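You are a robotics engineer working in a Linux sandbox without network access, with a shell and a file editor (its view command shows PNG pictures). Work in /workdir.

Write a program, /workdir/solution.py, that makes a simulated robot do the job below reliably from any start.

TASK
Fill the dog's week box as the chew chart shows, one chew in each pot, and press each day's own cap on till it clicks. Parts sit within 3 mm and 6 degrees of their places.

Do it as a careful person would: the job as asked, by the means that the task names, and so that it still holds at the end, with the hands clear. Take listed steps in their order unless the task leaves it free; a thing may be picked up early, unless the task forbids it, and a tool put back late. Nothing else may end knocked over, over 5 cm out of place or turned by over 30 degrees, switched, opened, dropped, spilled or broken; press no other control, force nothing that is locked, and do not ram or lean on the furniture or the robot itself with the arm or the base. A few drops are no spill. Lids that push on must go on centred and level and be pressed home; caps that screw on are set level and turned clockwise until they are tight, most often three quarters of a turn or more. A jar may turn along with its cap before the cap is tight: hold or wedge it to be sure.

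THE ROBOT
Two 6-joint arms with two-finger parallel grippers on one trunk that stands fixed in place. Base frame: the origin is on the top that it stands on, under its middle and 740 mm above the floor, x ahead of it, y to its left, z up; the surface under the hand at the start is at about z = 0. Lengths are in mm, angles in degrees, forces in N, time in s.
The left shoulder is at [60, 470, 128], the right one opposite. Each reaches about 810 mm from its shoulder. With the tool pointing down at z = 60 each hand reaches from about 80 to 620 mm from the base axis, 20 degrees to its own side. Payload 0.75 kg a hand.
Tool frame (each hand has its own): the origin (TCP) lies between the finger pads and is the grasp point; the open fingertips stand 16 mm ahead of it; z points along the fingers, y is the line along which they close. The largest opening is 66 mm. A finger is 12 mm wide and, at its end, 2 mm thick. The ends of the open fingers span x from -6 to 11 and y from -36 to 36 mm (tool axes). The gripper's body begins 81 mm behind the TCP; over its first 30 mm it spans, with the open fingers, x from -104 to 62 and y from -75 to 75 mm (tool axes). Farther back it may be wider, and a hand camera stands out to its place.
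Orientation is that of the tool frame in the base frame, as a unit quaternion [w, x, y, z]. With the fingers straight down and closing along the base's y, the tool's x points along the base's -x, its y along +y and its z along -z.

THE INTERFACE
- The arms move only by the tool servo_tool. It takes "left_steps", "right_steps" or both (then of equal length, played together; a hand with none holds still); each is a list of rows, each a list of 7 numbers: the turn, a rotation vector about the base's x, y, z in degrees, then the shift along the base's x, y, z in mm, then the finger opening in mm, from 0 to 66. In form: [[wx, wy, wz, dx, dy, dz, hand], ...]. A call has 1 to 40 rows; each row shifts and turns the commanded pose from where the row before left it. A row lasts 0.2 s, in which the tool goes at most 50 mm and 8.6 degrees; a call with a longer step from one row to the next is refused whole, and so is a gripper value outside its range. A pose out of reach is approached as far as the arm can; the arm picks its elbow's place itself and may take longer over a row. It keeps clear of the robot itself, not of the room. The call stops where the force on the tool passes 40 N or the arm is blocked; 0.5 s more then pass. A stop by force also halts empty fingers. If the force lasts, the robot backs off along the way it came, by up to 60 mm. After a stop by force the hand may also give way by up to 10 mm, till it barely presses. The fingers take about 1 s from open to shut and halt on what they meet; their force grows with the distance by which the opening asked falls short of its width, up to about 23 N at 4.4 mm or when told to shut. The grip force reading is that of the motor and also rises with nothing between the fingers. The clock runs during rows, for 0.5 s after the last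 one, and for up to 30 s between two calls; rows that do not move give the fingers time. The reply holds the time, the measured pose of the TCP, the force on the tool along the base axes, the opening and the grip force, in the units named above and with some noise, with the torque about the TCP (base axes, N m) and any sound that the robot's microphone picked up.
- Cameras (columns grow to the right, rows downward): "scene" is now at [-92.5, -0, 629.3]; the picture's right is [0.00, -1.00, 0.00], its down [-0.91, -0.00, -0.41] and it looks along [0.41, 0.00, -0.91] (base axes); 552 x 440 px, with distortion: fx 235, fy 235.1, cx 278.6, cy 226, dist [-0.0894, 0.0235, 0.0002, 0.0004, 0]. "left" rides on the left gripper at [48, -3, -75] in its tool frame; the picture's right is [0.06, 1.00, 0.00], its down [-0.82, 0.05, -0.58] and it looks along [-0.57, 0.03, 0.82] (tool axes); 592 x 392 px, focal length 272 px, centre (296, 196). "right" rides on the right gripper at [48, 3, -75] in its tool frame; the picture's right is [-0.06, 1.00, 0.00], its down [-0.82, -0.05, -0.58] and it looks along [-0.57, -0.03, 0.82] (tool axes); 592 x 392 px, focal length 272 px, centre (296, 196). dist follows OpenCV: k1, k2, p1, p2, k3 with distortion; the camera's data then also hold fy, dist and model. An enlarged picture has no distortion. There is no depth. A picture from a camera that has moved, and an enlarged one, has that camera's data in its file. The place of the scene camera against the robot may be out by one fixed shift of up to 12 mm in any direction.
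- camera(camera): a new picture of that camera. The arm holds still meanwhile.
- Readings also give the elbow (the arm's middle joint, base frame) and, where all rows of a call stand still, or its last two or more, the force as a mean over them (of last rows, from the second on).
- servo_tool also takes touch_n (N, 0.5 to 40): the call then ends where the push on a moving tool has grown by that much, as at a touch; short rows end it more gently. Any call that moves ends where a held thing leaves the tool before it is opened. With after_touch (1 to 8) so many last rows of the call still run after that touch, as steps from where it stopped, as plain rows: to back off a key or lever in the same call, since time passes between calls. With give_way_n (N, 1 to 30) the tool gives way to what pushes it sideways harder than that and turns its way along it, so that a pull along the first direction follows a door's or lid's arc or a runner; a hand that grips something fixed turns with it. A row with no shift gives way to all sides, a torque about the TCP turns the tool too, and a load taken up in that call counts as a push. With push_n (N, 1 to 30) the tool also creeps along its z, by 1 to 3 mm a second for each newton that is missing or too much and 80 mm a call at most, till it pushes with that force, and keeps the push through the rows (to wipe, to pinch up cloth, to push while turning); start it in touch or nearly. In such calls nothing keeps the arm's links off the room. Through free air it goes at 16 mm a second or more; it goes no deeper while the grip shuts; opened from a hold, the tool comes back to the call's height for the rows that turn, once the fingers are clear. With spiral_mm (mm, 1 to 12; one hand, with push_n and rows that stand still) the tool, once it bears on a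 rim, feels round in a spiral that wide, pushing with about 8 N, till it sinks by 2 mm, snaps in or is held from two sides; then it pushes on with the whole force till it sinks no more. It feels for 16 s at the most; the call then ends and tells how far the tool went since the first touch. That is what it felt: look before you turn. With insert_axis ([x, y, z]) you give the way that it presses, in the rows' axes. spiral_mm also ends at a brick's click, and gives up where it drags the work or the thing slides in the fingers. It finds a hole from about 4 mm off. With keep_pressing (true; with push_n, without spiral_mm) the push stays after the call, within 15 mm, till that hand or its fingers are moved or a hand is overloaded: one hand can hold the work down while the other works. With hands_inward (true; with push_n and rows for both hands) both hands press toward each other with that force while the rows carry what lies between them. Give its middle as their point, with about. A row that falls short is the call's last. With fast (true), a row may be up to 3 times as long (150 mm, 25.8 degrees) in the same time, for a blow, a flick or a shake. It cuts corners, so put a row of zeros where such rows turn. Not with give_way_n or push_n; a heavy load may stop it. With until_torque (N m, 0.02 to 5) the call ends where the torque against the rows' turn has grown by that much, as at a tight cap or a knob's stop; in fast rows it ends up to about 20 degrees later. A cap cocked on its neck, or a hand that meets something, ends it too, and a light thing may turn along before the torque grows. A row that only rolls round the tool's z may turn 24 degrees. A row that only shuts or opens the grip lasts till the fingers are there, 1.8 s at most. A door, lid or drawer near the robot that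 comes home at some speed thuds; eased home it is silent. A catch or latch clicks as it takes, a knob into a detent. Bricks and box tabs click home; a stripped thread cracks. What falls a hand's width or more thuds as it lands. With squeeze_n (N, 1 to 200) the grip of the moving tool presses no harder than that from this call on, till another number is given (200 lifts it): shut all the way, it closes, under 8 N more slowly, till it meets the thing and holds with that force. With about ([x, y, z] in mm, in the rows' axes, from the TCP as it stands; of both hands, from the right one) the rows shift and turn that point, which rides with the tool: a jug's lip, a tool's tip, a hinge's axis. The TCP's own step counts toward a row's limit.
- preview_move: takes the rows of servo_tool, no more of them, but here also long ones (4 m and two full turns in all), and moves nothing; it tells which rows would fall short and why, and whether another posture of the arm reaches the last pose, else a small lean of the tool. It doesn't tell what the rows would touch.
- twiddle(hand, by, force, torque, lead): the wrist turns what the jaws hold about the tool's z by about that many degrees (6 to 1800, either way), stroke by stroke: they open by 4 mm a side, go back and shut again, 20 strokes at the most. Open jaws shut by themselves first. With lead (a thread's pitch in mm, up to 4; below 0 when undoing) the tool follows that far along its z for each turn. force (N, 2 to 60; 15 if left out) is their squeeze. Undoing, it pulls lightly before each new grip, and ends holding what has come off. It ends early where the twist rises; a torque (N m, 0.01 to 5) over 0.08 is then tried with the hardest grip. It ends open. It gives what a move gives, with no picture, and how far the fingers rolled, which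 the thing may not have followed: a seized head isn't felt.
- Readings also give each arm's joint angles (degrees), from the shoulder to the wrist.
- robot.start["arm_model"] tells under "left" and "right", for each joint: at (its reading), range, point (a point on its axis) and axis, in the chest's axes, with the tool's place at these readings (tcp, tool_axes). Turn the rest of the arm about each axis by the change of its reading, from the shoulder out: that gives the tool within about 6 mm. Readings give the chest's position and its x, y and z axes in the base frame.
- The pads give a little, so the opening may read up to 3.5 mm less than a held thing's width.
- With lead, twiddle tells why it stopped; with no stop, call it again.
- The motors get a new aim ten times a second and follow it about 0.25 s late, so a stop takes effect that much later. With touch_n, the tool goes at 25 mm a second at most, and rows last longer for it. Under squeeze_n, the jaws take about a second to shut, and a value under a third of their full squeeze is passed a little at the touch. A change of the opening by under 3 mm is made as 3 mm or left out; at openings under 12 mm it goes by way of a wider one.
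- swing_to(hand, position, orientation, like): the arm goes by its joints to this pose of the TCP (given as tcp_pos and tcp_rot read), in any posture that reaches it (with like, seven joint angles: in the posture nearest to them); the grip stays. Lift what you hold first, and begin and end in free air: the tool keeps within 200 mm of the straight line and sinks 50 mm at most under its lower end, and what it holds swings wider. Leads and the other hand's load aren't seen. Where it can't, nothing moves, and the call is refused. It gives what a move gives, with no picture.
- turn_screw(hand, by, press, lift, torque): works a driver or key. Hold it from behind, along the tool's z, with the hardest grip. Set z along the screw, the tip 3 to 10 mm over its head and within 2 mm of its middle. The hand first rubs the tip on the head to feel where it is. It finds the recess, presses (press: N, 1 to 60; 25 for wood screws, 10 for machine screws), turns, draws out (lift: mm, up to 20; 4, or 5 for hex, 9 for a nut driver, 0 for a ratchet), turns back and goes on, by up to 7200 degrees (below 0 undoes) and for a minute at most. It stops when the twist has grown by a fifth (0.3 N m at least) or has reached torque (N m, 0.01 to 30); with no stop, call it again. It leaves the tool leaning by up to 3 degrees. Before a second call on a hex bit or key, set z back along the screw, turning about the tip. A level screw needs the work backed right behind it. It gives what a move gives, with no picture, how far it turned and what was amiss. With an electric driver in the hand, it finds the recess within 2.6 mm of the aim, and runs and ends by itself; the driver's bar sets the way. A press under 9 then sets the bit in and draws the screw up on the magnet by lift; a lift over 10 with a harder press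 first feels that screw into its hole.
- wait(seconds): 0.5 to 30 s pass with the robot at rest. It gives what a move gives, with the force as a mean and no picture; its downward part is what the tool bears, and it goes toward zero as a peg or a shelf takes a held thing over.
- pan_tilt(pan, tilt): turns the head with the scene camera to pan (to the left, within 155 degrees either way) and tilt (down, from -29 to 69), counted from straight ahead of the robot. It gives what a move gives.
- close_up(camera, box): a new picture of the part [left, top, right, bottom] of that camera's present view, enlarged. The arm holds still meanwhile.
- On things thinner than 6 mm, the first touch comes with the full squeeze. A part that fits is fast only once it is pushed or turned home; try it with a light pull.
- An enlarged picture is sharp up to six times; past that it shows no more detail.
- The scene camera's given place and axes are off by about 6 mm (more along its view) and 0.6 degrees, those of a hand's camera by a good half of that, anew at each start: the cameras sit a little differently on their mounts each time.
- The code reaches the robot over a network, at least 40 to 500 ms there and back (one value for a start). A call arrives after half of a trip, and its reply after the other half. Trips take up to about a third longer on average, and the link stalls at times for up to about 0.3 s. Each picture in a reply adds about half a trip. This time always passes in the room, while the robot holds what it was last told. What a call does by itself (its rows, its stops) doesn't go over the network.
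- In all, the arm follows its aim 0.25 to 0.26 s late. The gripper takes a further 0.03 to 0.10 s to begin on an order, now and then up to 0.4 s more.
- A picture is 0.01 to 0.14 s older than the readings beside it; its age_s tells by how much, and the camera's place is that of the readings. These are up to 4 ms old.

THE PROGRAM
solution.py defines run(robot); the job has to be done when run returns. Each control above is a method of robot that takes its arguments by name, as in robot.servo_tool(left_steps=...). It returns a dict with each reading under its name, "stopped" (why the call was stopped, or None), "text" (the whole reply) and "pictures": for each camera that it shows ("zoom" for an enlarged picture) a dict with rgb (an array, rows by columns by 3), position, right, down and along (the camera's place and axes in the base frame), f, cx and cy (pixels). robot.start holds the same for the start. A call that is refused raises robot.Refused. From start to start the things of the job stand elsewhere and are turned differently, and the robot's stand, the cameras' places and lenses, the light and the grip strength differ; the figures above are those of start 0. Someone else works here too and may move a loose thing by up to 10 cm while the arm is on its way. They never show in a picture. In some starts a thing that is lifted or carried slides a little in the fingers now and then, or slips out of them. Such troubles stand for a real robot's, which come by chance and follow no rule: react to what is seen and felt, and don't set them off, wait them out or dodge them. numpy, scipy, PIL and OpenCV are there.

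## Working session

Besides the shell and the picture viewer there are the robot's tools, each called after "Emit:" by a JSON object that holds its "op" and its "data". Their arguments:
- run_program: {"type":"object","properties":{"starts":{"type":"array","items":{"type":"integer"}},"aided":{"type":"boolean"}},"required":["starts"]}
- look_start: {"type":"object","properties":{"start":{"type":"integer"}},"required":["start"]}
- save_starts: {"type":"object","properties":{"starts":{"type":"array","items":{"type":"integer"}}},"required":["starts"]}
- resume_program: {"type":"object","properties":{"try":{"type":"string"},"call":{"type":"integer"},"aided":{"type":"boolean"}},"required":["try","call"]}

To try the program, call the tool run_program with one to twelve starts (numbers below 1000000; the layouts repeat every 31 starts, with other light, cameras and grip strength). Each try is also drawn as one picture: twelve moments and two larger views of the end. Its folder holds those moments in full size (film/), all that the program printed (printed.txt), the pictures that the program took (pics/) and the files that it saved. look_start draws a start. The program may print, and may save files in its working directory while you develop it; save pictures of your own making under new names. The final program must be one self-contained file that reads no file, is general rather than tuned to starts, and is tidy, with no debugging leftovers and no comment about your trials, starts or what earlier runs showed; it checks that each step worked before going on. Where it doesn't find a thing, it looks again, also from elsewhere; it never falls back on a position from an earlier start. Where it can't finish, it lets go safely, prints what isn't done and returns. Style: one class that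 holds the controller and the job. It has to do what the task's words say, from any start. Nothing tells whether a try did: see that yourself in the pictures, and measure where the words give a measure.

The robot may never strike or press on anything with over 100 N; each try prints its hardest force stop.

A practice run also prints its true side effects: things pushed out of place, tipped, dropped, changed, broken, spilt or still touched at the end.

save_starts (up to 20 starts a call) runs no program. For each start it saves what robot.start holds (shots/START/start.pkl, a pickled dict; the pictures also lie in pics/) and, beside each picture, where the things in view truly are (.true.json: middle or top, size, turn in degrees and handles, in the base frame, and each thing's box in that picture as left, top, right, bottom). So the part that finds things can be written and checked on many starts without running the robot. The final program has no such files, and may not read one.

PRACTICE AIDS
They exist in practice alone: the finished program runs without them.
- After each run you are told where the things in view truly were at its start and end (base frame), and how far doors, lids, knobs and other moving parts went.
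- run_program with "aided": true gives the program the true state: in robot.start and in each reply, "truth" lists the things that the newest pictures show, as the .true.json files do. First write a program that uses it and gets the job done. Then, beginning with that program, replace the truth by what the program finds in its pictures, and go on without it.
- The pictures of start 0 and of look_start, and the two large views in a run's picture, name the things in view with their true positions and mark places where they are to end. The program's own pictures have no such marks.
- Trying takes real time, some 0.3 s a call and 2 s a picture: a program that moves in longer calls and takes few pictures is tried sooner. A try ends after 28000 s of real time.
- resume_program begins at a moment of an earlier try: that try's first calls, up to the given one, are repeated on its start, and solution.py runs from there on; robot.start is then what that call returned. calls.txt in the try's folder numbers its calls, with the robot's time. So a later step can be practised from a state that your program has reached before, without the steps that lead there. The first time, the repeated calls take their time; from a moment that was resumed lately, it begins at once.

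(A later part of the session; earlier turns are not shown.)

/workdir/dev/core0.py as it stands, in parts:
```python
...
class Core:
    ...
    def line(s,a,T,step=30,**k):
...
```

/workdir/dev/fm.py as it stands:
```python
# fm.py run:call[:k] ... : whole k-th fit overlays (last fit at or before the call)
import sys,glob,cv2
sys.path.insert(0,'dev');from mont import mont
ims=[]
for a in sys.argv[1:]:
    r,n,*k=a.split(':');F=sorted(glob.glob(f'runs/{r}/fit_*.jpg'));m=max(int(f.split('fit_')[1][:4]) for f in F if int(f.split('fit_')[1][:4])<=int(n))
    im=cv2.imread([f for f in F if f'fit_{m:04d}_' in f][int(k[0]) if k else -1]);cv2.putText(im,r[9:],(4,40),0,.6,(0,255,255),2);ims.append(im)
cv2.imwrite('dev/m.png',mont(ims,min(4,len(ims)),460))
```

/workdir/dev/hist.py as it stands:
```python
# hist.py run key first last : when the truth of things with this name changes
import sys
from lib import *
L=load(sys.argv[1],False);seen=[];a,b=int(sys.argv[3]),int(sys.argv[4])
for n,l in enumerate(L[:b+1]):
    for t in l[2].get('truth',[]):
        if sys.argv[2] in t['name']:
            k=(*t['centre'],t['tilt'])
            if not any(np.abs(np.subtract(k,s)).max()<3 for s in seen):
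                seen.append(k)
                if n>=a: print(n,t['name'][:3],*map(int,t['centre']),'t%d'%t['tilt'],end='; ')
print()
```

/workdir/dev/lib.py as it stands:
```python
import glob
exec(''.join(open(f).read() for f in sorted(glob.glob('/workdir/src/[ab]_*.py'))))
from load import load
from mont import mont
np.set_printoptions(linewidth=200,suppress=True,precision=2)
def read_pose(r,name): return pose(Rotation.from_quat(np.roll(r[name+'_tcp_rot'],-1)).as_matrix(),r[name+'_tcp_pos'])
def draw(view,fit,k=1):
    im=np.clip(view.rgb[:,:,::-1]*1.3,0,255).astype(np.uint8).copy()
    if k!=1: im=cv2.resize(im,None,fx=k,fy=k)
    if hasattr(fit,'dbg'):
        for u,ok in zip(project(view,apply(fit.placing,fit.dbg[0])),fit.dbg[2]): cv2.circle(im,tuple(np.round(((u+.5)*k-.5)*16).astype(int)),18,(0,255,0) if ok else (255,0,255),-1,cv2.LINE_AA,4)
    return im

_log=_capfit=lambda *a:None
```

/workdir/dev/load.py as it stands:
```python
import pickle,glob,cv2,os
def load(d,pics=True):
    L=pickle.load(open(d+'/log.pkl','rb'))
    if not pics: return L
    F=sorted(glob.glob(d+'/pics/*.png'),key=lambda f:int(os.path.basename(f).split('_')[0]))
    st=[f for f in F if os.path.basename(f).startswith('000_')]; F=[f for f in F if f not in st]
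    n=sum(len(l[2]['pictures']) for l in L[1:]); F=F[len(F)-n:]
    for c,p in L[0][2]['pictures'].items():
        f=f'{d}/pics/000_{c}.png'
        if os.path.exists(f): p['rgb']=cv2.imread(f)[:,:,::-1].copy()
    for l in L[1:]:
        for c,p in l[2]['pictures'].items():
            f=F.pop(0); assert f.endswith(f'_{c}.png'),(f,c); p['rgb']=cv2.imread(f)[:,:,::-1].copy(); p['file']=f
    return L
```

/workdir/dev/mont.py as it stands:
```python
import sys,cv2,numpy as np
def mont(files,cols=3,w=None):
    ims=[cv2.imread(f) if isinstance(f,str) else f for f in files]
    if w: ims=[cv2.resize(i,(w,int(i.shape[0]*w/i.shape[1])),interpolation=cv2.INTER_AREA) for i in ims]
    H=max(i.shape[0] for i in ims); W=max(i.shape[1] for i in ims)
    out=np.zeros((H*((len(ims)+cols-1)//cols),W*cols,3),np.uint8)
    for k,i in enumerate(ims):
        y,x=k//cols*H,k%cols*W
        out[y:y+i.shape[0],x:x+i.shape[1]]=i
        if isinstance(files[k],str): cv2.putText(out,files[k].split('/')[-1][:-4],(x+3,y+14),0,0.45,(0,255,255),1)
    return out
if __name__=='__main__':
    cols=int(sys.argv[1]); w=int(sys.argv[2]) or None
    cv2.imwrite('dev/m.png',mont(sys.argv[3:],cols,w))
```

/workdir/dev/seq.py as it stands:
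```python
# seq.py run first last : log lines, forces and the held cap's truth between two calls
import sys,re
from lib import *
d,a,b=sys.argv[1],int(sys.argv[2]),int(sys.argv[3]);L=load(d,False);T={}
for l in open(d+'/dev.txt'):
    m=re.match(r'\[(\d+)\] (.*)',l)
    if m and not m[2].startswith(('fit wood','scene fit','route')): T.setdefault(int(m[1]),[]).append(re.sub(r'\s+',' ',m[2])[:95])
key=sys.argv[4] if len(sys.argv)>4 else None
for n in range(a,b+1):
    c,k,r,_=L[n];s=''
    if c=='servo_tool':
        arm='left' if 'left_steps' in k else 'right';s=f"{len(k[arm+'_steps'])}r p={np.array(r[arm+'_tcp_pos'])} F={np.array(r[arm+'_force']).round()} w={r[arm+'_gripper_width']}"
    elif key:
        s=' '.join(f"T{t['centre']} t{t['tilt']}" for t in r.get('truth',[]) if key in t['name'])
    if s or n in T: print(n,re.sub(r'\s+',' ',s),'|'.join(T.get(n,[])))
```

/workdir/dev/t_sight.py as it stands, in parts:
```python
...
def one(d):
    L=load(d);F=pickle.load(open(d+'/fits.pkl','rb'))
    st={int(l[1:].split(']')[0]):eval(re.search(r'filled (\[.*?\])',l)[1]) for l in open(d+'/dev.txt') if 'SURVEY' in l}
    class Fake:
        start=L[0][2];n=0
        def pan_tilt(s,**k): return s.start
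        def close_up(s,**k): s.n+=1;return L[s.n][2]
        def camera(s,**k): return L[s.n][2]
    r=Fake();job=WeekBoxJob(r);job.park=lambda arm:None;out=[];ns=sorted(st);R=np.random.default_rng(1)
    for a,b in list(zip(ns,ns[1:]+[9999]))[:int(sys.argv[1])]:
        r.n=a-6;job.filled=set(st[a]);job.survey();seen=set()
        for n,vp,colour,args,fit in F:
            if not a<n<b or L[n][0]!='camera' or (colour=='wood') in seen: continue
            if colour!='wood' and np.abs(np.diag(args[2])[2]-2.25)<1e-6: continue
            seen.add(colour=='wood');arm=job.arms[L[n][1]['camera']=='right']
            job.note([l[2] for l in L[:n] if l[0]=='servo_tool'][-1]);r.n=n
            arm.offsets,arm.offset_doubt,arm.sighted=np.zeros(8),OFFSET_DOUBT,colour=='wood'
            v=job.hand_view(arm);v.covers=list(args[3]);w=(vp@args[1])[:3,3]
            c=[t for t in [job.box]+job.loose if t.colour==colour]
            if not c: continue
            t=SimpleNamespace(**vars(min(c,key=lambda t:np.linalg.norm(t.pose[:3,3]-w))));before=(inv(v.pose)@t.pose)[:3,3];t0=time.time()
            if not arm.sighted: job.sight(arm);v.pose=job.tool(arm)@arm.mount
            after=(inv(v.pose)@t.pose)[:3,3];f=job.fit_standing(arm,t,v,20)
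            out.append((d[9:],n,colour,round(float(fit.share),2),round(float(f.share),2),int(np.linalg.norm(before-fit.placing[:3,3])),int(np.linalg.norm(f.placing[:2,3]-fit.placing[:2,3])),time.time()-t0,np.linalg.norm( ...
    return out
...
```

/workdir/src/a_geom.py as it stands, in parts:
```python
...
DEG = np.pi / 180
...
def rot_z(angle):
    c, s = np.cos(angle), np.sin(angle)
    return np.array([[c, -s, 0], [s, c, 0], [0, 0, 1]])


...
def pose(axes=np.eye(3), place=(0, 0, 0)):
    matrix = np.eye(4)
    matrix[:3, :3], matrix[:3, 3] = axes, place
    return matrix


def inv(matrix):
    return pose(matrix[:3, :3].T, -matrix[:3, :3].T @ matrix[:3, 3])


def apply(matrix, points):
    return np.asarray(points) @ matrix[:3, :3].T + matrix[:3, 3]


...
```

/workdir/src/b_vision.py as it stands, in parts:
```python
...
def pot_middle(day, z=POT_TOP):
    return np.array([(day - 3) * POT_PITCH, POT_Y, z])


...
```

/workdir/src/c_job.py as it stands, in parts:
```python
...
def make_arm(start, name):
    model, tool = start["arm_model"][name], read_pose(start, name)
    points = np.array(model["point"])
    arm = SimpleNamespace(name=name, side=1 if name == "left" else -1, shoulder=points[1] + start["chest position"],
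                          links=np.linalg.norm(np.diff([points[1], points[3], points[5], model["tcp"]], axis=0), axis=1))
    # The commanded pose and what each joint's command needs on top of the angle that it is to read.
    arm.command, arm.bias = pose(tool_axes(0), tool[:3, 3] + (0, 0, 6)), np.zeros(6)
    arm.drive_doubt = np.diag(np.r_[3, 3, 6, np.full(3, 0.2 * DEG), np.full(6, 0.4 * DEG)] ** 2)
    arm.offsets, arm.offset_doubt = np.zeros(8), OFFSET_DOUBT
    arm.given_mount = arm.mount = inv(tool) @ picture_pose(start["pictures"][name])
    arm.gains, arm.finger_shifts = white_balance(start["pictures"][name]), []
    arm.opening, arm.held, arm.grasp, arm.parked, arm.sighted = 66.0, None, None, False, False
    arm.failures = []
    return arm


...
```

Emit:
{"op": "run_program", "data": {"starts": [33,34,36,38,42,43,44,46,50,53,55,57], "aided": true}}

```text
start 33: the program ran to its end; ended at 1220 s after 686 calls; force stops 0; side effects: none; picture: runs/017_start33/film.png
truly, at the start (base frame, mm): week box middle [272.0, -44.0, 18.0], turned -69.0 degrees; flea chew middle [261.0, 308.0, 12.0], turned -122.0 degrees; joint chew middle [278.0, 265.0, 12.0], turned -97.0 degrees; skin chew middle [289.0, 356.0, 12.0], turned -72.0 degrees; joint chew middle [307.0, 313.0, 12.0], turned -47.0 degrees; joint chew middle [298.0, 227.0, 12.0], turned -22.0 degrees; skin chew middle [231.0, 262.0, 12.0], turned 3.0 degrees; joint chew middle [351.0, 311.0, 12.0], turned 28.0 degrees; sunday cap middle [188.0, -522.0, 8.0], turned -9.0 degrees; monday cap middle [350.0, -326.0, 8.0], turned 171.0 degrees; tuesday cap middle [228.0, -296.0, 8.0], turned -18.0 degrees; wednesday cap middle [466.0, -437.0, 8.0], turned -175.0 degrees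; thursday cap middle [354.0, -430.0, 8.0], turned -96.0 degrees; friday cap middle [424.0, -132.0, 8.0], turned 69.0 degrees; saturday cap middle [87.0, -340.0, 8.0], turned 68.0 degrees; chew chart middle [595.0, -83.0, 133.0], turned -96.0 degrees
truly, at the end (base frame, mm): week box middle [272.0, -44.0, 18.0], turned -70.0 degrees; sunday cap middle [235.0, 90.0, 36.0], turned -34.0 degrees; monday cap middle [251.0, 47.0, 36.0], turned -108.0 degrees; tuesday cap middle [267.0, 4.0, 36.0], turned 15.0 degrees; wednesday cap middle [283.0, -39.0, 36.0], turned -94.0 degrees; thursday cap middle [299.0, -83.0, 36.0], turned -32.0 degrees; friday cap middle [315.0, -126.0, 36.0], turned 73.0 degrees; saturday cap middle [331.0, -169.0, 36.0], turned 103.0 degrees; chew dish middle [292.0, 289.0, 6.0], turned -122.0 degrees
Trying again: the week box is not where it was.
The week box is filled and closed.

start 34: the program ran to its end; ended at 1234 s after 615 calls; force stops 0; side effects: none; picture: runs/017_start34/film.png
truly, at the start (base frame, mm): week box middle [299.0, 76.0, 18.0], turned -89.0 degrees; flea chew middle [228.0, 442.0, 12.0], turned -79.0 degrees; joint chew middle [270.0, 422.0, 12.0], turned -54.0 degrees; skin chew middle [216.0, 496.0, 12.0], turned -29.0 degrees; joint chew middle [258.0, 476.0, 12.0], turned -4.0 degrees; joint chew middle [310.0, 407.0, 12.0], turned 21.0 degrees; skin chew middle [237.0, 388.0, 12.0], turned 46.0 degrees; joint chew middle [293.0, 505.0, 12.0], turned 71.0 degrees; sunday cap middle [316.0, -238.0, 8.0], turned -49.0 degrees; monday cap middle [263.0, -339.0, 8.0], turned 10.0 degrees; tuesday cap middle [425.0, 31.0, 8.0], turned -161.0 degrees; wednesday cap middle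 [585.0, -221.0, 8.0], turned 160.0 degrees; thursday cap middle [142.0, -111.0, 8.0], turned -22.0 degrees; friday cap middle [489.0, -135.0, 8.0], turned 77.0 degrees; saturday cap middle [154.0, 23.0, 8.0], turned 68.0 degrees; chew dish middle [264.0, 449.0, 6.0], turned -79.0 degrees
truly, at the end (base frame, mm): week box middle [301.0, 80.0, 18.0], turned -89.0 degrees; sunday cap middle [312.0, 218.0, 36.0], turned -4.0 degrees; monday cap middle [312.0, 172.0, 36.0], turned 72.0 degrees; tuesday cap middle [313.0, 126.0, 36.0], turned -161.0 degrees; wednesday cap middle [313.0, 80.0, 36.0], turned -155.0 degrees; thursday cap middle [314.0, 34.0, 36.0], turned -37.0 degrees; friday cap middle [314.0, -12.0, 36.0], turned 93.0 degrees; saturday cap middle [315.0, -58.0, 36.0], turned 40.0 degrees; chew dish middle [264.0, 449.0, 6.0], turned -79.0 degrees; filter tray middle [395.0, -955.0, 12.0], turned 0.0 degrees
The week box is filled and closed.

start 36: the program ran to its end; ended at 1281 s after 669 calls; force stops 0; side effects: none; picture: runs/017_start36/film.png
truly, at the start (base frame, mm): week box middle [357.0, 13.0, 18.0], turned 94.0 degrees; flea chew middle [337.0, 332.0, 12.0], turned -73.0 degrees; joint chew middle [381.0, 316.0, 12.0], turned -48.0 degrees; skin chew middle [319.0, 384.0, 12.0], turned -23.0 degrees; joint chew middle [364.0, 370.0, 12.0], turned 2.0 degrees; joint chew middle [423.0, 306.0, 12.0], turned 27.0 degrees; skin chew middle [352.0, 279.0, 12.0], turned 52.0 degrees; joint chew middle [394.0, 402.0, 12.0], turned 77.0 degrees; sunday cap middle [210.0, 78.0, 8.0], turned -48.0 degrees; monday cap middle [363.0, -216.0, 8.0], turned -92.0 degrees; tuesday cap middle [36.0, -165.0, 8.0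], turned 172.0 degrees; wednesday cap middle [234.0, -98.0, 8.0], turned -118.0 degrees; thursday cap middle [156.0, -111.0, 8.0], turned -35.0 degrees; friday cap middle [488.0, -258.0, 8.0], turned 174.0 degrees; saturday cap middle [310.0, -319.0, 8.0], turned 80.0 degrees; chew dish middle [372.0, 343.0, 6.0], turned -73.0 degrees
truly, at the end (base frame, mm): week box middle [355.0, 13.0, 18.0], turned 94.0 degrees; sunday cap middle [353.0, -126.0, 36.0], turned -60.0 degrees; monday cap middle [350.0, -80.0, 36.0], turned -26.0 degrees; tuesday cap middle [346.0, -34.0, 36.0], turned 131.0 degrees; wednesday cap middle [343.0, 12.0, 36.0], turned -84.0 degrees; thursday cap middle [340.0, 58.0, 36.0], turned -28.0 degrees; friday cap middle [337.0, 104.0, 36.0], turned 177.0 degrees; saturday cap middle [333.0, 150.0, 36.0], turned 143.0 degrees; chew dish middle [372.0, 343.0, 6.0], turned -73.0 degrees
Trying again: the monday cap sits askew in the fingers.
The week box is filled and closed.

start 38: the program ran to its end; ended at 1233 s after 640 calls; force stops 0; side effects: none; picture: runs/017_start38/film.png
truly, at the start (base frame, mm): week box middle [252.0, -60.0, 18.0], turned 80.0 degrees; flea chew middle [290.0, 297.0, 12.0], turned -95.0 degrees; joint chew middle [324.0, 266.0, 12.0], turned -70.0 degrees; skin chew middle [293.0, 352.0, 12.0], turned -45.0 degrees; joint chew middle [328.0, 322.0, 12.0], turned -20.0 degrees; joint chew middle [359.0, 241.0, 12.0], turned 5.0 degrees; skin chew middle [283.0, 242.0, 12.0], turned 30.0 degrees; joint chew middle [369.0, 340.0, 12.0], turned 55.0 degrees; sunday cap middle [412.0, -552.0, 8.0], turned -17.0 degrees; monday cap middle [435.0, -429.0, 8.0], turned -13.0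 degrees; tuesday cap middle [115.0, -66.0, 8.0], turned -150.0 degrees; wednesday cap middle [285.0, -420.0, 8.0], turned 116.0 degrees; thursday cap middle [382.0, -195.0, 8.0], turned 149.0 degrees; friday cap middle [385.0, -89.0, 8.0], turned 161.0 degrees; saturday cap middle [79.0, -299.0, 8.0], turned 141.0 degrees; chew dish middle [326.0, 294.0, 6.0], turned -95.0 degrees
truly, at the end (base frame, mm): week box middle [251.0, -66.0, 18.0], turned 80.0 degrees; skin chew middle [257.0, 26.0, 22.0], turned -70.0 degrees; joint chew middle [263.0, 73.0, 22.0], turned -59.0 degrees; joint chew middle [247.0, -17.0, 22.0], turned -3.0 degrees; sunday cap middle [216.0, -200.0, 36.0], turned 62.0 degrees; monday cap middle [223.0, -155.0, 36.0], turned 97.0 degrees; tuesday cap middle [231.0, -110.0, 36.0], turned -161.0 degrees; wednesday cap middle [239.0, -64.0, 36.0], turned 166.0 degrees; thursday cap middle [247.0, -19.0, 36.0], turned 123.0 degrees; friday cap middle [254.0, 26.0, 36.0], turned 136.0 degrees; saturday cap middle [262.0, 72.0, 36.0], turned -156.0 degrees; chew dish middle [326.0, 294.0, 6.0], turned -95.0 degrees
Trying again: the week box is not where it was.
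The week box is filled and closed.

start 42: the program ran to its end; ended at 1292 s after 687 calls; force stops 0; side effects: none; picture: runs/017_start42/film.png
truly, at the start (base frame, mm): week box middle [283.0, 198.0, 18.0], turned 171.0 degrees; flea chew middle [295.0, 447.0, 12.0], turned -73.0 degrees; joint chew middle [338.0, 431.0, 12.0], turned -48.0 degrees; skin chew middle [277.0, 499.0, 12.0], turned -23.0 degrees; joint chew middle [321.0, 484.0, 12.0], turned 2.0 degrees; joint chew middle [380.0, 421.0, 12.0], turned 27.0 degrees; skin chew middle [309.0, 394.0, 12.0], turned 52.0 degrees; joint chew middle [352.0, 517.0, 12.0], turned 77.0 degrees; sunday cap middle [328.0, -237.0, 8.0], turned 129.0 degrees; monday cap middle [257.0, -157.0, 8.0], turned -141.0 degrees; tuesday cap middle [244.0, 14.0, 8.0], turned -48.0 degrees; wednesday cap middle [93.0, -246.0, 8.0], turned 163.0 degrees; thursday cap middle [417.0, 50.0, 8.0], turned -82.0 degrees; friday cap middle [566.0, -200.0, 8.0], turned 140.0 degrees; saturday cap middle [461.0, -102.0, 8.0], turned -143.0 degrees; chew dish middle [329.0, 458.0, 6.0], turned -73.0 degrees
truly, at the end (base frame, mm): week box middle [280.0, 198.0, 18.0], turned 170.0 degrees; sunday cap middle [413.0, 162.0, 36.0], turned -150.0 degrees; monday cap middle [368.0, 170.0, 36.0], turned -62.0 degrees; tuesday cap middle [323.0, 178.0, 36.0], turned -15.0 degrees; wednesday cap middle [278.0, 186.0, 36.0], turned -134.0 degrees; thursday cap middle [232.0, 194.0, 36.0], turned -63.0 degrees; friday cap middle [187.0, 202.0, 36.0], turned -155.0 degrees; saturday cap middle [142.0, 211.0, 36.0], turned -19.0 degrees; chew dish middle [329.0, 458.0, 6.0], turned -73.0 degrees; filter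 tray middle [395.0, -955.0, 12.0], turned 0.0 degrees
Trying again: the joint chew is not where it was.
The week box is filled and closed.

start 43: the program ran to its end; ended at 1324 s after 723 calls; force stops 0; side effects: none; picture: runs/017_start43/film.png
truly, at the start (base frame, mm): week box middle [394.0, -124.0, 18.0], turned 86.0 degrees; flea chew middle [158.0, 299.0, 12.0], turned -126.0 degrees; joint chew middle [171.0, 255.0, 12.0], turned -101.0 degrees; skin chew middle [189.0, 345.0, 12.0], turned -76.0 degrees; joint chew middle [203.0, 301.0, 12.0], turned -51.0 degrees; joint chew middle [188.0, 215.0, 12.0], turned -26.0 degrees; skin chew middle [124.0, 256.0, 12.0], turned -1.0 degrees; joint chew middle [248.0, 296.0, 12.0], turned 24.0 degrees; sunday cap middle [245.0, -48.0, 8.0], turned -37.0 degrees; monday cap middle [591.0, -301.0, 8.0], turned 150.0 degrees; tuesday cap middle [255.0, -193.0, 8.0], turned -131.0 degrees; wednesday cap middle [434.0, -351.0, 8.0], turned 133.0 degrees; thursday cap middle [256.0, -342.0, 8.0], turned -56.0 degrees; friday cap middle [182.0, -132.0, 8.0], turned -107.0 degrees; saturday cap middle [104.0, -342.0, 8.0], turned -4.0 degrees; chew dish middle [187.0, 278.0, 6.0], turned -126.0 degrees
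truly, at the end (base frame, mm): week box middle [392.0, -124.0, 18.0], turned 86.0 degrees; sunday cap middle [371.0, -261.0, 36.0], turned -54.0 degrees; monday cap middle [374.0, -215.0, 36.0], turned -63.0 degrees; tuesday cap middle [377.0, -169.0, 36.0], turned -133.0 degrees; wednesday cap middle [381.0, -123.0, 36.0], turned -170.0 degrees; thursday cap middle [384.0, -77.0, 36.0], turned -13.0 degrees; friday cap middle [387.0, -31.0, 36.0], turned -111.0 degrees; saturday cap middle [390.0, 15.0, 36.0], turned -158.0 degrees; chew dish middle [187.0, 278.0, 6.0], turned -126.0 degrees
Trying again: the week box is not where it was.
The week box is filled and closed.

start 44: the program ran to its end; ended at 1207 s after 697 calls; force stops 1, the hardest at 40 N; side effects: none; picture: runs/017_start44/film.png
truly, at the start (base frame, mm): week box middle [332.0, -46.0, 18.0], turned 101.0 degrees; flea chew middle [146.0, 282.0, 12.0], turned -99.0 degrees; joint chew middle [178.0, 249.0, 12.0], turned -74.0 degrees; skin chew middle [152.0, 337.0, 12.0], turned -49.0 degrees; joint chew middle [186.0, 304.0, 12.0], turned -24.0 degrees; joint chew middle [212.0, 222.0, 12.0], turned 1.0 degrees; skin chew middle [136.0, 228.0, 12.0], turned 26.0 degrees; joint chew middle [228.0, 320.0, 12.0], turned 51.0 degrees; sunday cap middle [29.0, -336.0, 8.0], turned -6.0 degrees; monday cap middle [202.0, -363.0, 8.0], turned -5.0 degrees; tuesday cap middle [175.0, -113.0, 8.0], turned -16.0 degrees; wednesday cap middle [486.0, -404.0, 8.0], turned -80.0 degrees; thursday cap middle [276.0, -318.0, 8.0], turned 5.0 degrees; friday cap middle [347.0, -302.0, 8.0], turned 175.0 degrees; saturday cap middle [387.0, -460.0, 8.0], turned -160.0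 degrees; chew chart middle [591.0, 30.0, 133.0], turned -105.0 degrees
truly, at the end (base frame, mm): week box middle [329.0, -45.0, 18.0], turned 101.0 degrees; sunday cap middle [344.0, -183.0, 36.0], turned -43.0 degrees; monday cap middle [335.0, -138.0, 36.0], turned 37.0 degrees; tuesday cap middle [326.0, -93.0, 36.0], turned -20.0 degrees; wednesday cap middle [317.0, -48.0, 36.0], turned -24.0 degrees; thursday cap middle [308.0, -3.0, 36.0], turned 46.0 degrees; friday cap middle [299.0, 43.0, 36.0], turned -144.0 degrees; saturday cap middle [290.0, 88.0, 36.0], turned -28.0 degrees; chew dish middle [182.0, 277.0, 6.0], turned -99.0 degrees
Trying again: the joint chew is not where it was.
Trying again: the saturday cap does not click.
The week box is filled and closed.

start 46: the program ran to its end; ended at 1355 s after 655 calls; force stops 0; side effects: none; picture: runs/017_start46/film.png
truly, at the start (base frame, mm): week box middle [330.0, -37.0, 18.0], turned 91.0 degrees; flea chew middle [171.0, 274.0, 12.0], turned -81.0 degrees; joint chew middle [212.0, 252.0, 12.0], turned -56.0 degrees; skin chew middle [160.0, 328.0, 12.0], turned -31.0 degrees; joint chew middle [202.0, 307.0, 12.0], turned -6.0 degrees; joint chew middle [252.0, 237.0, 12.0], turned 19.0 degrees; skin chew middle [178.0, 219.0, 12.0], turned 44.0 degrees; joint chew middle [237.0, 335.0, 12.0], turned 69.0 degrees; sunday cap middle [206.0, 64.0, 8.0], turned -7.0 degrees; monday cap middle [290.0, -381.0, 8.0], turned -175.0 degrees; tuesday cap middle [169.0, -374.0, 8.0], turned -146.0 degrees; wednesday cap middle [167.0, -558.0, 8.0], turned 23.0 degrees; thursday cap middle [170.0, -37.0, 8.0], turned 171.0 degrees; friday cap middle [580.0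, -309.0, 8.0], turned 20.0 degrees; saturday cap middle [184.0, -126.0, 8.0], turned 50.0 degrees; chew chart middle [555.0, 4.0, 133.0], turned -84.0 degrees
truly, at the end (base frame, mm): week box middle [327.0, -38.0, 18.0], turned 91.0 degrees; sunday cap middle [318.0, -176.0, 36.0], turned -20.0 degrees; monday cap middle [317.0, -130.0, 36.0], turned -129.0 degrees; tuesday cap middle [316.0, -84.0, 36.0], turned -132.0 degrees; wednesday cap middle [315.0, -38.0, 36.0], turned 177.0 degrees; thursday cap middle [314.0, 8.0, 36.0], turned 172.0 degrees; friday cap middle [313.0, 54.0, 36.0], turned 84.0 degrees; saturday cap middle [312.0, 100.0, 36.0], turned 51.0 degrees; chew dish middle [207.0, 280.0, 6.0], turned -81.0 degrees
Trying again: the flea chew is not where it was.
The week box is filled and closed.

start 50: the program ran to its end; ended at 1266 s after 658 calls; force stops 0; side effects: none; picture: runs/017_start50/film.png
truly, at the start (base frame, mm): week box middle [325.0, 7.0, 18.0], turned -91.0 degrees; flea chew middle [316.0, 376.0, 12.0], turned -116.0 degrees; joint chew middle [337.0, 334.0, 12.0], turned -91.0 degrees; skin chew middle [338.0, 426.0, 12.0], turned -66.0 degrees; joint chew middle [361.0, 385.0, 12.0], turned -41.0 degrees; joint chew middle [361.0, 298.0, 12.0], turned -16.0 degrees; skin chew middle [290.0, 327.0, 12.0], turned 9.0 degrees; joint chew middle [405.0, 388.0, 12.0], turned 34.0 degrees; sunday cap middle [63.0, -167.0, 8.0], turned 133.0 degrees; monday cap middle [367.0, -247.0, 8.0], turned 32.0 degrees; tuesday cap middle [469.0, -295.0, 8.0], turned -7.0 degrees; wednesday cap middle [193.0, 60.0, 8.0], turned -84.0 degrees; thursday cap middle [447.0, -147.0, 8.0], turned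 82.0 degrees; friday cap middle [291.0, -290.0, 8.0], turned -50.0 degrees; saturday cap middle [155.0, -107.0, 8.0], turned 90.0 degrees; chew dish middle [349.0, 360.0, 6.0], turned -116.0 degrees
truly, at the end (base frame, mm): week box middle [324.0, 7.0, 18.0], turned -91.0 degrees; sunday cap middle [340.0, 144.0, 36.0], turned 116.0 degrees; monday cap middle [339.0, 98.0, 36.0], turned 91.0 degrees; tuesday cap middle [337.0, 52.0, 36.0], turned 6.0 degrees; wednesday cap middle [336.0, 6.0, 36.0], turned -71.0 degrees; thursday cap middle [335.0, -40.0, 36.0], turned 156.0 degrees; friday cap middle [334.0, -86.0, 36.0], turned -22.0 degrees; saturday cap middle [333.0, -132.0, 36.0], turned 73.0 degrees; chew dish middle [349.0, 360.0, 6.0], turned -116.0 degrees
The week box is filled and closed.

start 53: the program ran to its end; ended at 1293 s after 697 calls; force stops 0; side effects: none; picture: runs/017_start53/film.png
truly, at the start (base frame, mm): week box middle [300.0, 67.0, 18.0], turned -83.0 degrees; flea chew middle [224.0, 372.0, 12.0], turned -93.0 degrees; joint chew middle [259.0, 342.0, 12.0], turned -68.0 degrees; skin chew middle [225.0, 427.0, 12.0], turned -43.0 degrees; joint chew middle [261.0, 398.0, 12.0], turned -18.0 degrees; joint chew middle [294.0, 318.0, 12.0], turned 7.0 degrees; skin chew middle [218.0, 317.0, 12.0], turned 32.0 degrees; joint chew middle [301.0, 418.0, 12.0], turned 57.0 degrees; sunday cap middle [349.0, -215.0, 8.0], turned 81.0 degrees; monday cap middle [283.0, -324.0, 8.0], turned 5.0 degrees; tuesday cap middle [193.0, -424.0, 8.0], turned 160.0 degrees; wednesday cap middle [158.0, -225.0, 8.0], turned -38.0 degrees; thursday cap middle [266.0, -173.0, 8.0], turned -9.0 degrees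; friday cap middle [77.0, -43.0, 8.0], turned 4.0 degrees; saturday cap middle [172.0, 1.0, 8.0], turned -157.0 degrees; chew chart middle [542.0, -15.0, 133.0], turned -77.0 degrees
truly, at the end (base frame, mm): week box middle [302.0, 98.0, 18.0], turned -77.0 degrees; sunday cap middle [282.0, 235.0, 36.0], turned 109.0 degrees; monday cap middle [293.0, 190.0, 36.0], turned 48.0 degrees; tuesday cap middle [303.0, 145.0, 36.0], turned -112.0 degrees; wednesday cap middle [314.0, 101.0, 36.0], turned 18.0 degrees; thursday cap middle [325.0, 56.0, 36.0], turned 19.0 degrees; friday cap middle [335.0, 11.0, 36.0], turned -74.0 degrees; saturday cap middle [346.0, -34.0, 36.0], turned -159.0 degrees; chew dish middle [257.0, 377.0, 6.0], turned -93.0 degrees
Trying again: the week box is not where it was.
Trying again: the tuesday cap is not where it was.
The week box is filled and closed.

start 55: the program ran to its end; ended at 1065 s after 627 calls; force stops 0; side effects: none; picture: runs/017_start55/film.png
truly, at the start (base frame, mm): week box middle [313.0, -17.0, 18.0], turned -104.0 degrees; flea chew middle [220.0, 303.0, 12.0], turned -81.0 degrees; joint chew middle [261.0, 282.0, 12.0], turned -56.0 degrees; skin chew middle [209.0, 357.0, 12.0], turned -31.0 degrees; joint chew middle [251.0, 337.0, 12.0], turned -6.0 degrees; joint chew middle [301.0, 266.0, 12.0], turned 19.0 degrees; skin chew middle [227.0, 249.0, 12.0], turned 44.0 degrees; joint chew middle [286.0, 365.0, 12.0], turned 69.0 degrees; sunday cap middle [323.0, -236.0, 8.0], turned 68.0 degrees; monday cap middle [296.0, -346.0, 8.0], turned -101.0 degrees; tuesday cap middle [56.0, -261.0, 8.0], turned -90.0 degrees; wednesday cap middle [190.0, -375.0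, 8.0], turned 5.0 degrees; thursday cap middle [386.0, -325.0, 8.0], turned 129.0 degrees; friday cap middle [389.0, -402.0, 8.0], turned 10.0 degrees; saturday cap middle [108.0, -26.0, 8.0], turned -145.0 degrees; chew chart middle [539.0, -25.0, 133.0], turned -94.0 degrees
truly, at the end (base frame, mm): week box middle [312.0, -16.0, 18.0], turned -104.0 degrees; sunday cap middle [357.0, 115.0, 36.0], turned 84.0 degrees; monday cap middle [346.0, 70.0, 36.0], turned -12.0 degrees; tuesday cap middle [334.0, 26.0, 36.0], turned -136.0 degrees; wednesday cap middle [323.0, -19.0, 36.0], turned 36.0 degrees; thursday cap middle [312.0, -64.0, 36.0], turned -156.0 degrees; friday cap middle [301.0, -108.0, 36.0], turned 40.0 degrees; saturday cap middle [289.0, -153.0, 36.0], turned -160.0 degrees; chew dish middle [255.0, 309.0, 6.0], turned -81.0 degrees
The week box is filled and closed.

start 57: the program ran to its end; ended at 1449 s after 659 calls; force stops 0; side effects: none; picture: runs/017_start57/film.png
truly, at the start (base frame, mm): week box middle [328.0, -15.0, 18.0], turned 124.0 degrees; flea chew middle [236.0, 278.0, 12.0], turned -86.0 degrees; joint chew middle [275.0, 252.0, 12.0], turned -61.0 degrees; skin chew middle [230.0, 333.0, 12.0], turned -36.0 degrees; joint chew middle [270.0, 308.0, 12.0], turned -11.0 degrees; joint chew middle [313.0, 233.0, 12.0], turned 14.0 degrees; skin chew middle [238.0, 223.0, 12.0], turned 39.0 degrees; joint chew middle [307.0, 333.0, 12.0], turned 64.0 degrees; sunday cap middle [347.0, -274.0, 8.0], turned 91.0 degrees; monday cap middle [296.0, -438.0, 8.0], turned -86.0 degrees; tuesday cap middle [314.0, -352.0, 8.0], turned -81.0 degrees; wednesday cap middle [503.0, -250.0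, 8.0], turned -58.0 degrees; thursday cap middle [115.0, -152.0, 8.0], turned 4.0 degrees; friday cap middle [382.0, -427.0, 8.0], turned 40.0 degrees; saturday cap middle [208.0, -385.0, 8.0], turned -150.0 degrees; chew dish middle [272.0, 280.0, 6.0], turned -86.0 degrees
truly, at the end (base frame, mm): week box middle [326.0, -16.0, 18.0], turned 124.0 degrees; sunday cap middle [394.0, -137.0, 36.0], turned 155.0 degrees; monday cap middle [368.0, -99.0, 36.0], turned 39.0 degrees; tuesday cap middle [342.0, -61.0, 36.0], turned -17.0 degrees; wednesday cap middle [316.0, -23.0, 36.0], turned 22.0 degrees; thursday cap middle [290.0, 15.0, 36.0], turned 23.0 degrees; friday cap middle [264.0, 53.0, 36.0], turned 134.0 degrees; saturday cap middle [238.0, 91.0, 36.0], turned 121.0 degrees; chew dish middle [272.0, 280.0, 6.0], turned -86.0 degrees
Trying again: the joint chew is not where it was.
Trying again: the monday cap sits askew in the fingers.
The week box is filled and closed.
```

```bash
cd /workdir; cat > dev/check.py <<'E'
# check.py rundirs : end state by the truth of an aided run, troubles, and jumps of the box
import sys,re
from lib import *
for d in sys.argv[1:]:
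    L=load(d,False);box=None;pots={};caps={};jumps=[]
    for n,l in enumerate(L):
        T=l[2].get('truth',[])
        for t in T:
            if t['name']=='week box':
                new=pose(rot_z(t['yaw']*DEG),[*t['centre'][:2],0])
                if box is not None and np.linalg.norm(new[:3,3]-box[:3,3])>2.5: jumps.append(f"{n}:{np.linalg.norm(new[:3,3]-box[:3,3]):.0f}")
                box=new
        for t in T:
            if box is None or not any(x['name']=='week box' for x in T): break
            p=apply(inv(box),t['centre']);k=int(round(p[0]/46))+3
            if t['name'].endswith('chew') and 0<=k<7 and np.hypot(*(p-pot_middle(k))[:2])<9 and p[2]<26: pots[k]=t['name'][0]+('L' if t['tilt']>20 else '')
        for t in T:
            if t['name'].endswith('cap'): caps[t['name']]=(t['centre'][2],t['tilt'])
    snd=Counter(str(l[2].get('heard')) for l in L if l[2].get('heard'))
    print(d[9:],''.join(pots.get(k,'-') for k in range(7)),'caps',set(caps.values()),dict(snd),'box',jumps,[re.sub(r'TROUBLE the ','',l.strip())[:28] for l in open(d+'/dev.txt') if 'TROUBLE' in l])
E
python3 dev/check.py runs/017*
```

```text
start33 fjsjjsj caps {(36.0, 0)} {'snap': 7} box [] ['[57] week box is not where i']
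start34 fjsjjsj caps {(36.0, 0)} {'snap': 7} box [] []
start36 fjsjjsj caps {(36.0, 0)} {'snap': 7} box [] ['[331] monday cap sits askew ']
start38 fjsjjsj caps {(36.0, 0)} {'snap': 7} box ['130:3', '133:10'] ['[132] week box is not where ']
start42 fjsjjsj caps {(36.0, 0)} {'snap': 7} box [] ['[179] joint chew is not wher']
start43 fjsjjsj caps {(36.0, 0)} {'snap': 7} box [] ['[694] week box is not where ']
start44 fjsjjsj caps {(36.0, 0)} {'snap': 7} box [] ['[192] joint chew is not wher', '[669] saturday cap does not ']
start46 fjsjjsj caps {(36.0, 0)} {'snap': 7} box [] ['[47] flea chew is not where ']
start50 fjsjjsj caps {(36.0, 0)} {'snap': 7} box [] []
start53 fjsjjsjL caps {(36.0, 0)} {'snap': 7} box ['109:3', '112:6', '113:38'] ['[111] week box is not where ', '[498] tuesday cap is not whe']
start55 fjsjjsj caps {(36.0, 0)} {'snap': 7} box [] []
start57 fjsjjsj caps {(36.0, 0)} {'snap': 7} box [] ['[200] joint chew is not wher', '[365] monday cap sits askew ']
```

```bash
cd /workdir/dev && python3 seq.py ../runs/017_start53 98 114 | cut -c1-150; grep -E "^\[(10[0-9]|11[0-2])\] fit wood" ../runs/017_start53/dev.txt | tr '\n' ' '; python3 seq.py ../runs/017_start38 120 134 | cut -c1-150;  grep -E "^\[(12[0-9]|13[0-2])\] fit wood" ../runs/017_start38/dev.txt | tr '\n' ' '; cd ..; python3 dev/fm.py 017_start53:106 017_start53:111 017_start38:127 017_start38:132 017_start33:54 017_start33:57 017_start43:694 017_start36:331
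```

```text
98 8r p=[324.3 17.9 62.5] F=[-3. 5. -3.] w=17.1 
99 7r p=[325. 18.4 62.1] F=[-4. 7. -3.] w=17.1 
100 7r p=[325.2 17.9 62. ] F=[ 1. -2. 1.] w=17.1 
101  fit joint 0.8|line_up [-1.09 1.58]
102 7r p=[324.9 18.3 62.2] F=[ 0. -2. -2.] w=17.1 
103  fit joint 0.92|line_up [-0.36 1.24]
104 7r p=[325. 18.7 62.4] F=[-2. 2. -3.] w=17.1 
105  fit joint 0.96|line_up [-0.44 0.75]
106 9r p=[324.5 20.4 51.1] F=[0. 1. 1.] w=17.1 
107 7r p=[324.6 21. 47.1] F=[-4. 7. -4.] w=17.1 at release [-0.56 0.67 27.4 ]
108 2r p=[323.8 20.3 47.3] F=[ 5. -8. 0.] w=22.9 
109 11r p=[324.4 19.4 63.4] F=[ 1. -2. -5.] w=23.0 
110 2r p=[324.5 18.8 64.3] F=[ 3. -6. -5.] w=23.4 
111  TROUBLE the week box is not where it was
112 11r p=[325.7 17.1 87.1] F=[ 7. -13. -0.] w=23.4 
113 25r p=[262.5 594.8 191.2] F=[-2. -2. -6.] w=62.2 
[101] fit wood 0.95 [103] fit wood 0.92 [105] fit wood 0.95 [111] fit wood 0.12 [111] fit wood 0.18 120  fit joint 0.96|line_up [-0.14 -1.76]
121 7r p=[ 217.8 -135.8 69.5] F=[ 1. 1. -2.] w=17.0 
122  fit joint 0.93|line_up [ 0.13 -0.35]
123 8r p=[ 217.1 -136.7 63.1] F=[ 2. 6. -0.] w=17.0 
124 7r p=[ 216.7 -135.9 65.7] F=[-1. -2. -2.] w=17.0 
125  fit joint 1.0|line_up [ 1.81 -0.02]
126 7r p=[ 218.3 -135.1 65.9] F=[ 1. 1. -1.] w=17.0 
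127  fit joint 1.0|line_up [-0.1 -1.19]
128 10r p=[ 216.1 -137.3 51.3] F=[ 1. 4. -1.] w=17.0 at release [-0.41 1.66 26.95]
129 2r p=[ 217.4 -138. 51.5] F=[ 2. 2. -1.] w=21.8 
130 14r p=[ 218.3 -134.7 76.8] F=[ 1. 2. -2.] w=22.7 
131 2r p=[ 218.6 -134.9 76.4] F=[ 2. 4. -3.] w=23.0 
132  TROUBLE the week box is not where it was
133 9r p=[ 218.4 -134.8 95.2] F=[-0. 1. -1.] w=35.8 
134 22r p=[ 278.8 -599.8 194.8] F=[ 0. -1. -1.] w=61.8 
[120] fit wood 0.91 [122] fit wood 0.91 [125] fit wood 0.91 [127] fit wood 0.92 [132] fit wood 0.16 [132] fit wood 0.14 
```

View /workdir/dev/m.png

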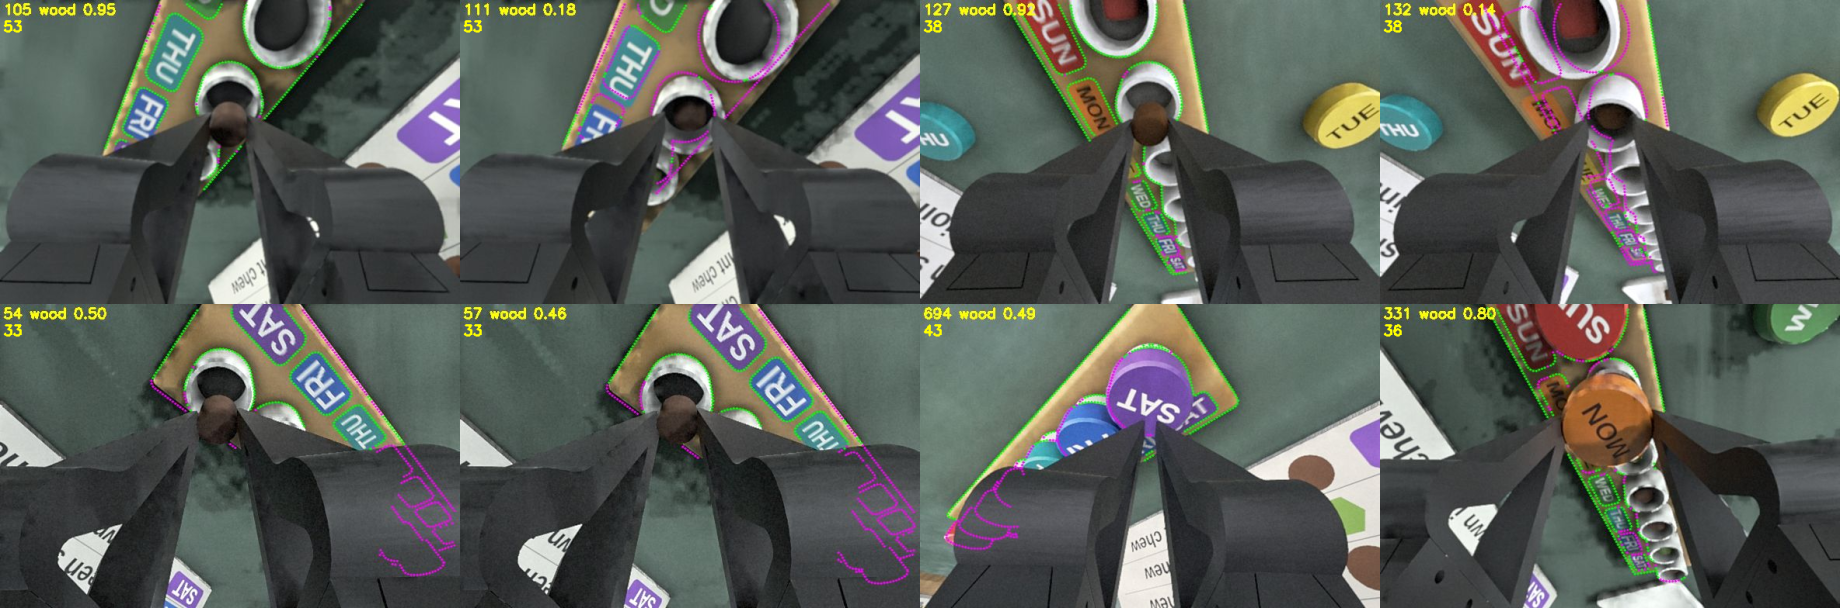

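```bash
cd /workdir && grep -E "^\[33[01]\]" runs/017_start36/dev.txt | cut -c1-120; grep -E "^\[36[45]\]" runs/017_start57/dev.txt | cut -c1-120; (cd dev; python3 hist.py ../runs/017_start36 monday 300 335;  python3 hist.py ../runs/017_start57 monday 340 368; python3 seq.py ../runs/017_start44 648 672 | cut -c1-170); python3 - <<'E'
import sys;sys.path.insert(0,'dev')
from lib import *
G={}
for d in ('runs/017_start50','runs/017_start55','runs/017_start42'):
    L=load(d)
    for l in L:
        if l[0]=='servo_tool': r=l[2]
        if l[0]=='camera' and l[1]['camera']=='right':
            w=r['right_gripper_width'];k=min((6,17,36,42,62),key=lambda k:abs(k-w))
            if abs(k-w)<1.5: G.setdefault(k,[]).append(l[2]['pictures']['right']['rgb'][...,1].astype(np.float32)-l[2]['pictures']['right']['rgb'][...,2]*.5-l[2]['pictures']['right']['rgb'][...,0]*.5)
ims=[]
for k in sorted(G):
    im=np.dstack([np.clip(np.mean(np.abs(G[k]),0)*18,0,255)]*3).astype(np.uint8).copy()
    for v in range(150,392,50): cv2.line(im,(0,v),(592,v),(0,0,255) if v==200 else (0,120,0))
    cv2.putText(im,str(k),(4,20),0,.7,(0,255,255),2);ims.append(im)
for f in (sorted(glob.glob('runs/017_start36/fit_0331*'))[0],sorted(glob.glob('runs/017_start57/fit_0365*'))[0],sorted(glob.glob('runs/017_start57/fit_0365*'))[-1]): ims.append(cv2.imread(f))
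cv2.imwrite('dev/m.png',mont(ims,4,460))
E
```

```text
[331] capfit monday 0.6 0.97 moved [0.07 0.11 1.92] 17.22
[331] fit wood 0.8
[331] TROUBLE the monday cap sits askew in the fingers
[365] capfit monday 0.61 0.97 moved [ 0.66 -0.27  1.65] 18.21
[365] fit wood 0.92
[365] TROUBLE the monday cap sits askew in the fingers
329 mon 363 -215 69 t0; 330 mon 352 -78 67 t1; 334 mon 353 -77 80 t0; 335 mon 223 -226 77 t18; 
363 mon 297 -438 70 t1; 364 mon 369 -96 71 t1; 368 mon 370 -95 82 t1; 
648  capfit saturday 0.54 1.0 moved [ 0.31 -0.21 -0.27] 0.22|engaged [-0.45 0.4 34.12] 1.92
649 2r p=[289.8 87.4 54.6] F=[-1. -2. -2.] w=55.7 
650 11r p=[291.1 90.5 80.2] F=[ 5. 11. 1.] w=55.7 
651 11r p=[289.4 86.1 81.7] F=[ 5. 13. 2.] w=61.9 
652  capfit saturday 0.67 1.0 moved [0.09 0.22 0.48] 1.0|seat 6 [0.09 0.22 0.48] 1.0 True
653 2r p=[288.8 85.9 81.2] F=[1. 4. 0.] w=6.2 
654 9r p=[291.5 93. 72.4] F=[ 4. 12. 2.] w=6.2 
655  line_up [-0.7 -1.42]
656 7r p=[290.2 90.2 70.4] F=[ -5. -10. -5.] w=6.2 
657  line_up [0.63 1.12]
658 7r p=[290.7 91. 69.4] F=[ 7. 16. 1.] w=6.2 
659  line_up [-0.03 0.15]
660 8r p=[290.7 89.7 65.5] F=[-0. -2. -0.] w=6.2 
661 5r p=[289.9 88.3 63.2] F=[-0. -0. 9.] w=6.2 push 8 [-2.01 0.84 47.05] [-0.2, -0.5, 8.8]
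662 5r p=[289.6 88. 62.9] F=[ 5. 11. 15.] w=6.2 push 12 [-2.32 1.19 46.76] [5.4, 11.0, 14.9]
663 5r p=[289.6 87.7 62.6] F=[11. 21. 18.] w=6.2 push 16 [-2.57 1.23 46.45] [11.2, 21.4, 18.3]
664 5r p=[289.2 87.3 62.7] F=[ 2. 4. 16.] w=6.2 push 20 [-2.94 1.72 46.56] [2.1, 4.1, 16.2]
665 5r p=[288.9 86.9 62.7] F=[ 2. 5. 18.] w=6.2 push 24 [-3.34 2.03 46.55] [2.3, 4.7, 18.3]
666 5r p=[288.8 86.8 62.7] F=[ 8. 23. 25.] w=6.2 push 28 [-3.42 2.14 46.55] [8.0, 22.8, 24.9]
667 5r p=[289. 86.9 63.4] F=[-1. -2. 0.] w=6.2 STOPPED stopped in row 2 (right hand): the force on the tool passed its limit at 40 N (the read|TEXT stopped in row 2 (righ
668 2r p=[290.1 86.8 63.8] F=[-2. -0. -5.] w=6.2 
669 10r p=[293.5 90.9 97.4] F=[ 6. 12. 2.] w=6.2 TROUBLE the saturday cap does not click
670 27r p=[ 269.5 -587. 208.5] F=[ 1. 0. -2.] w=61.9 
```

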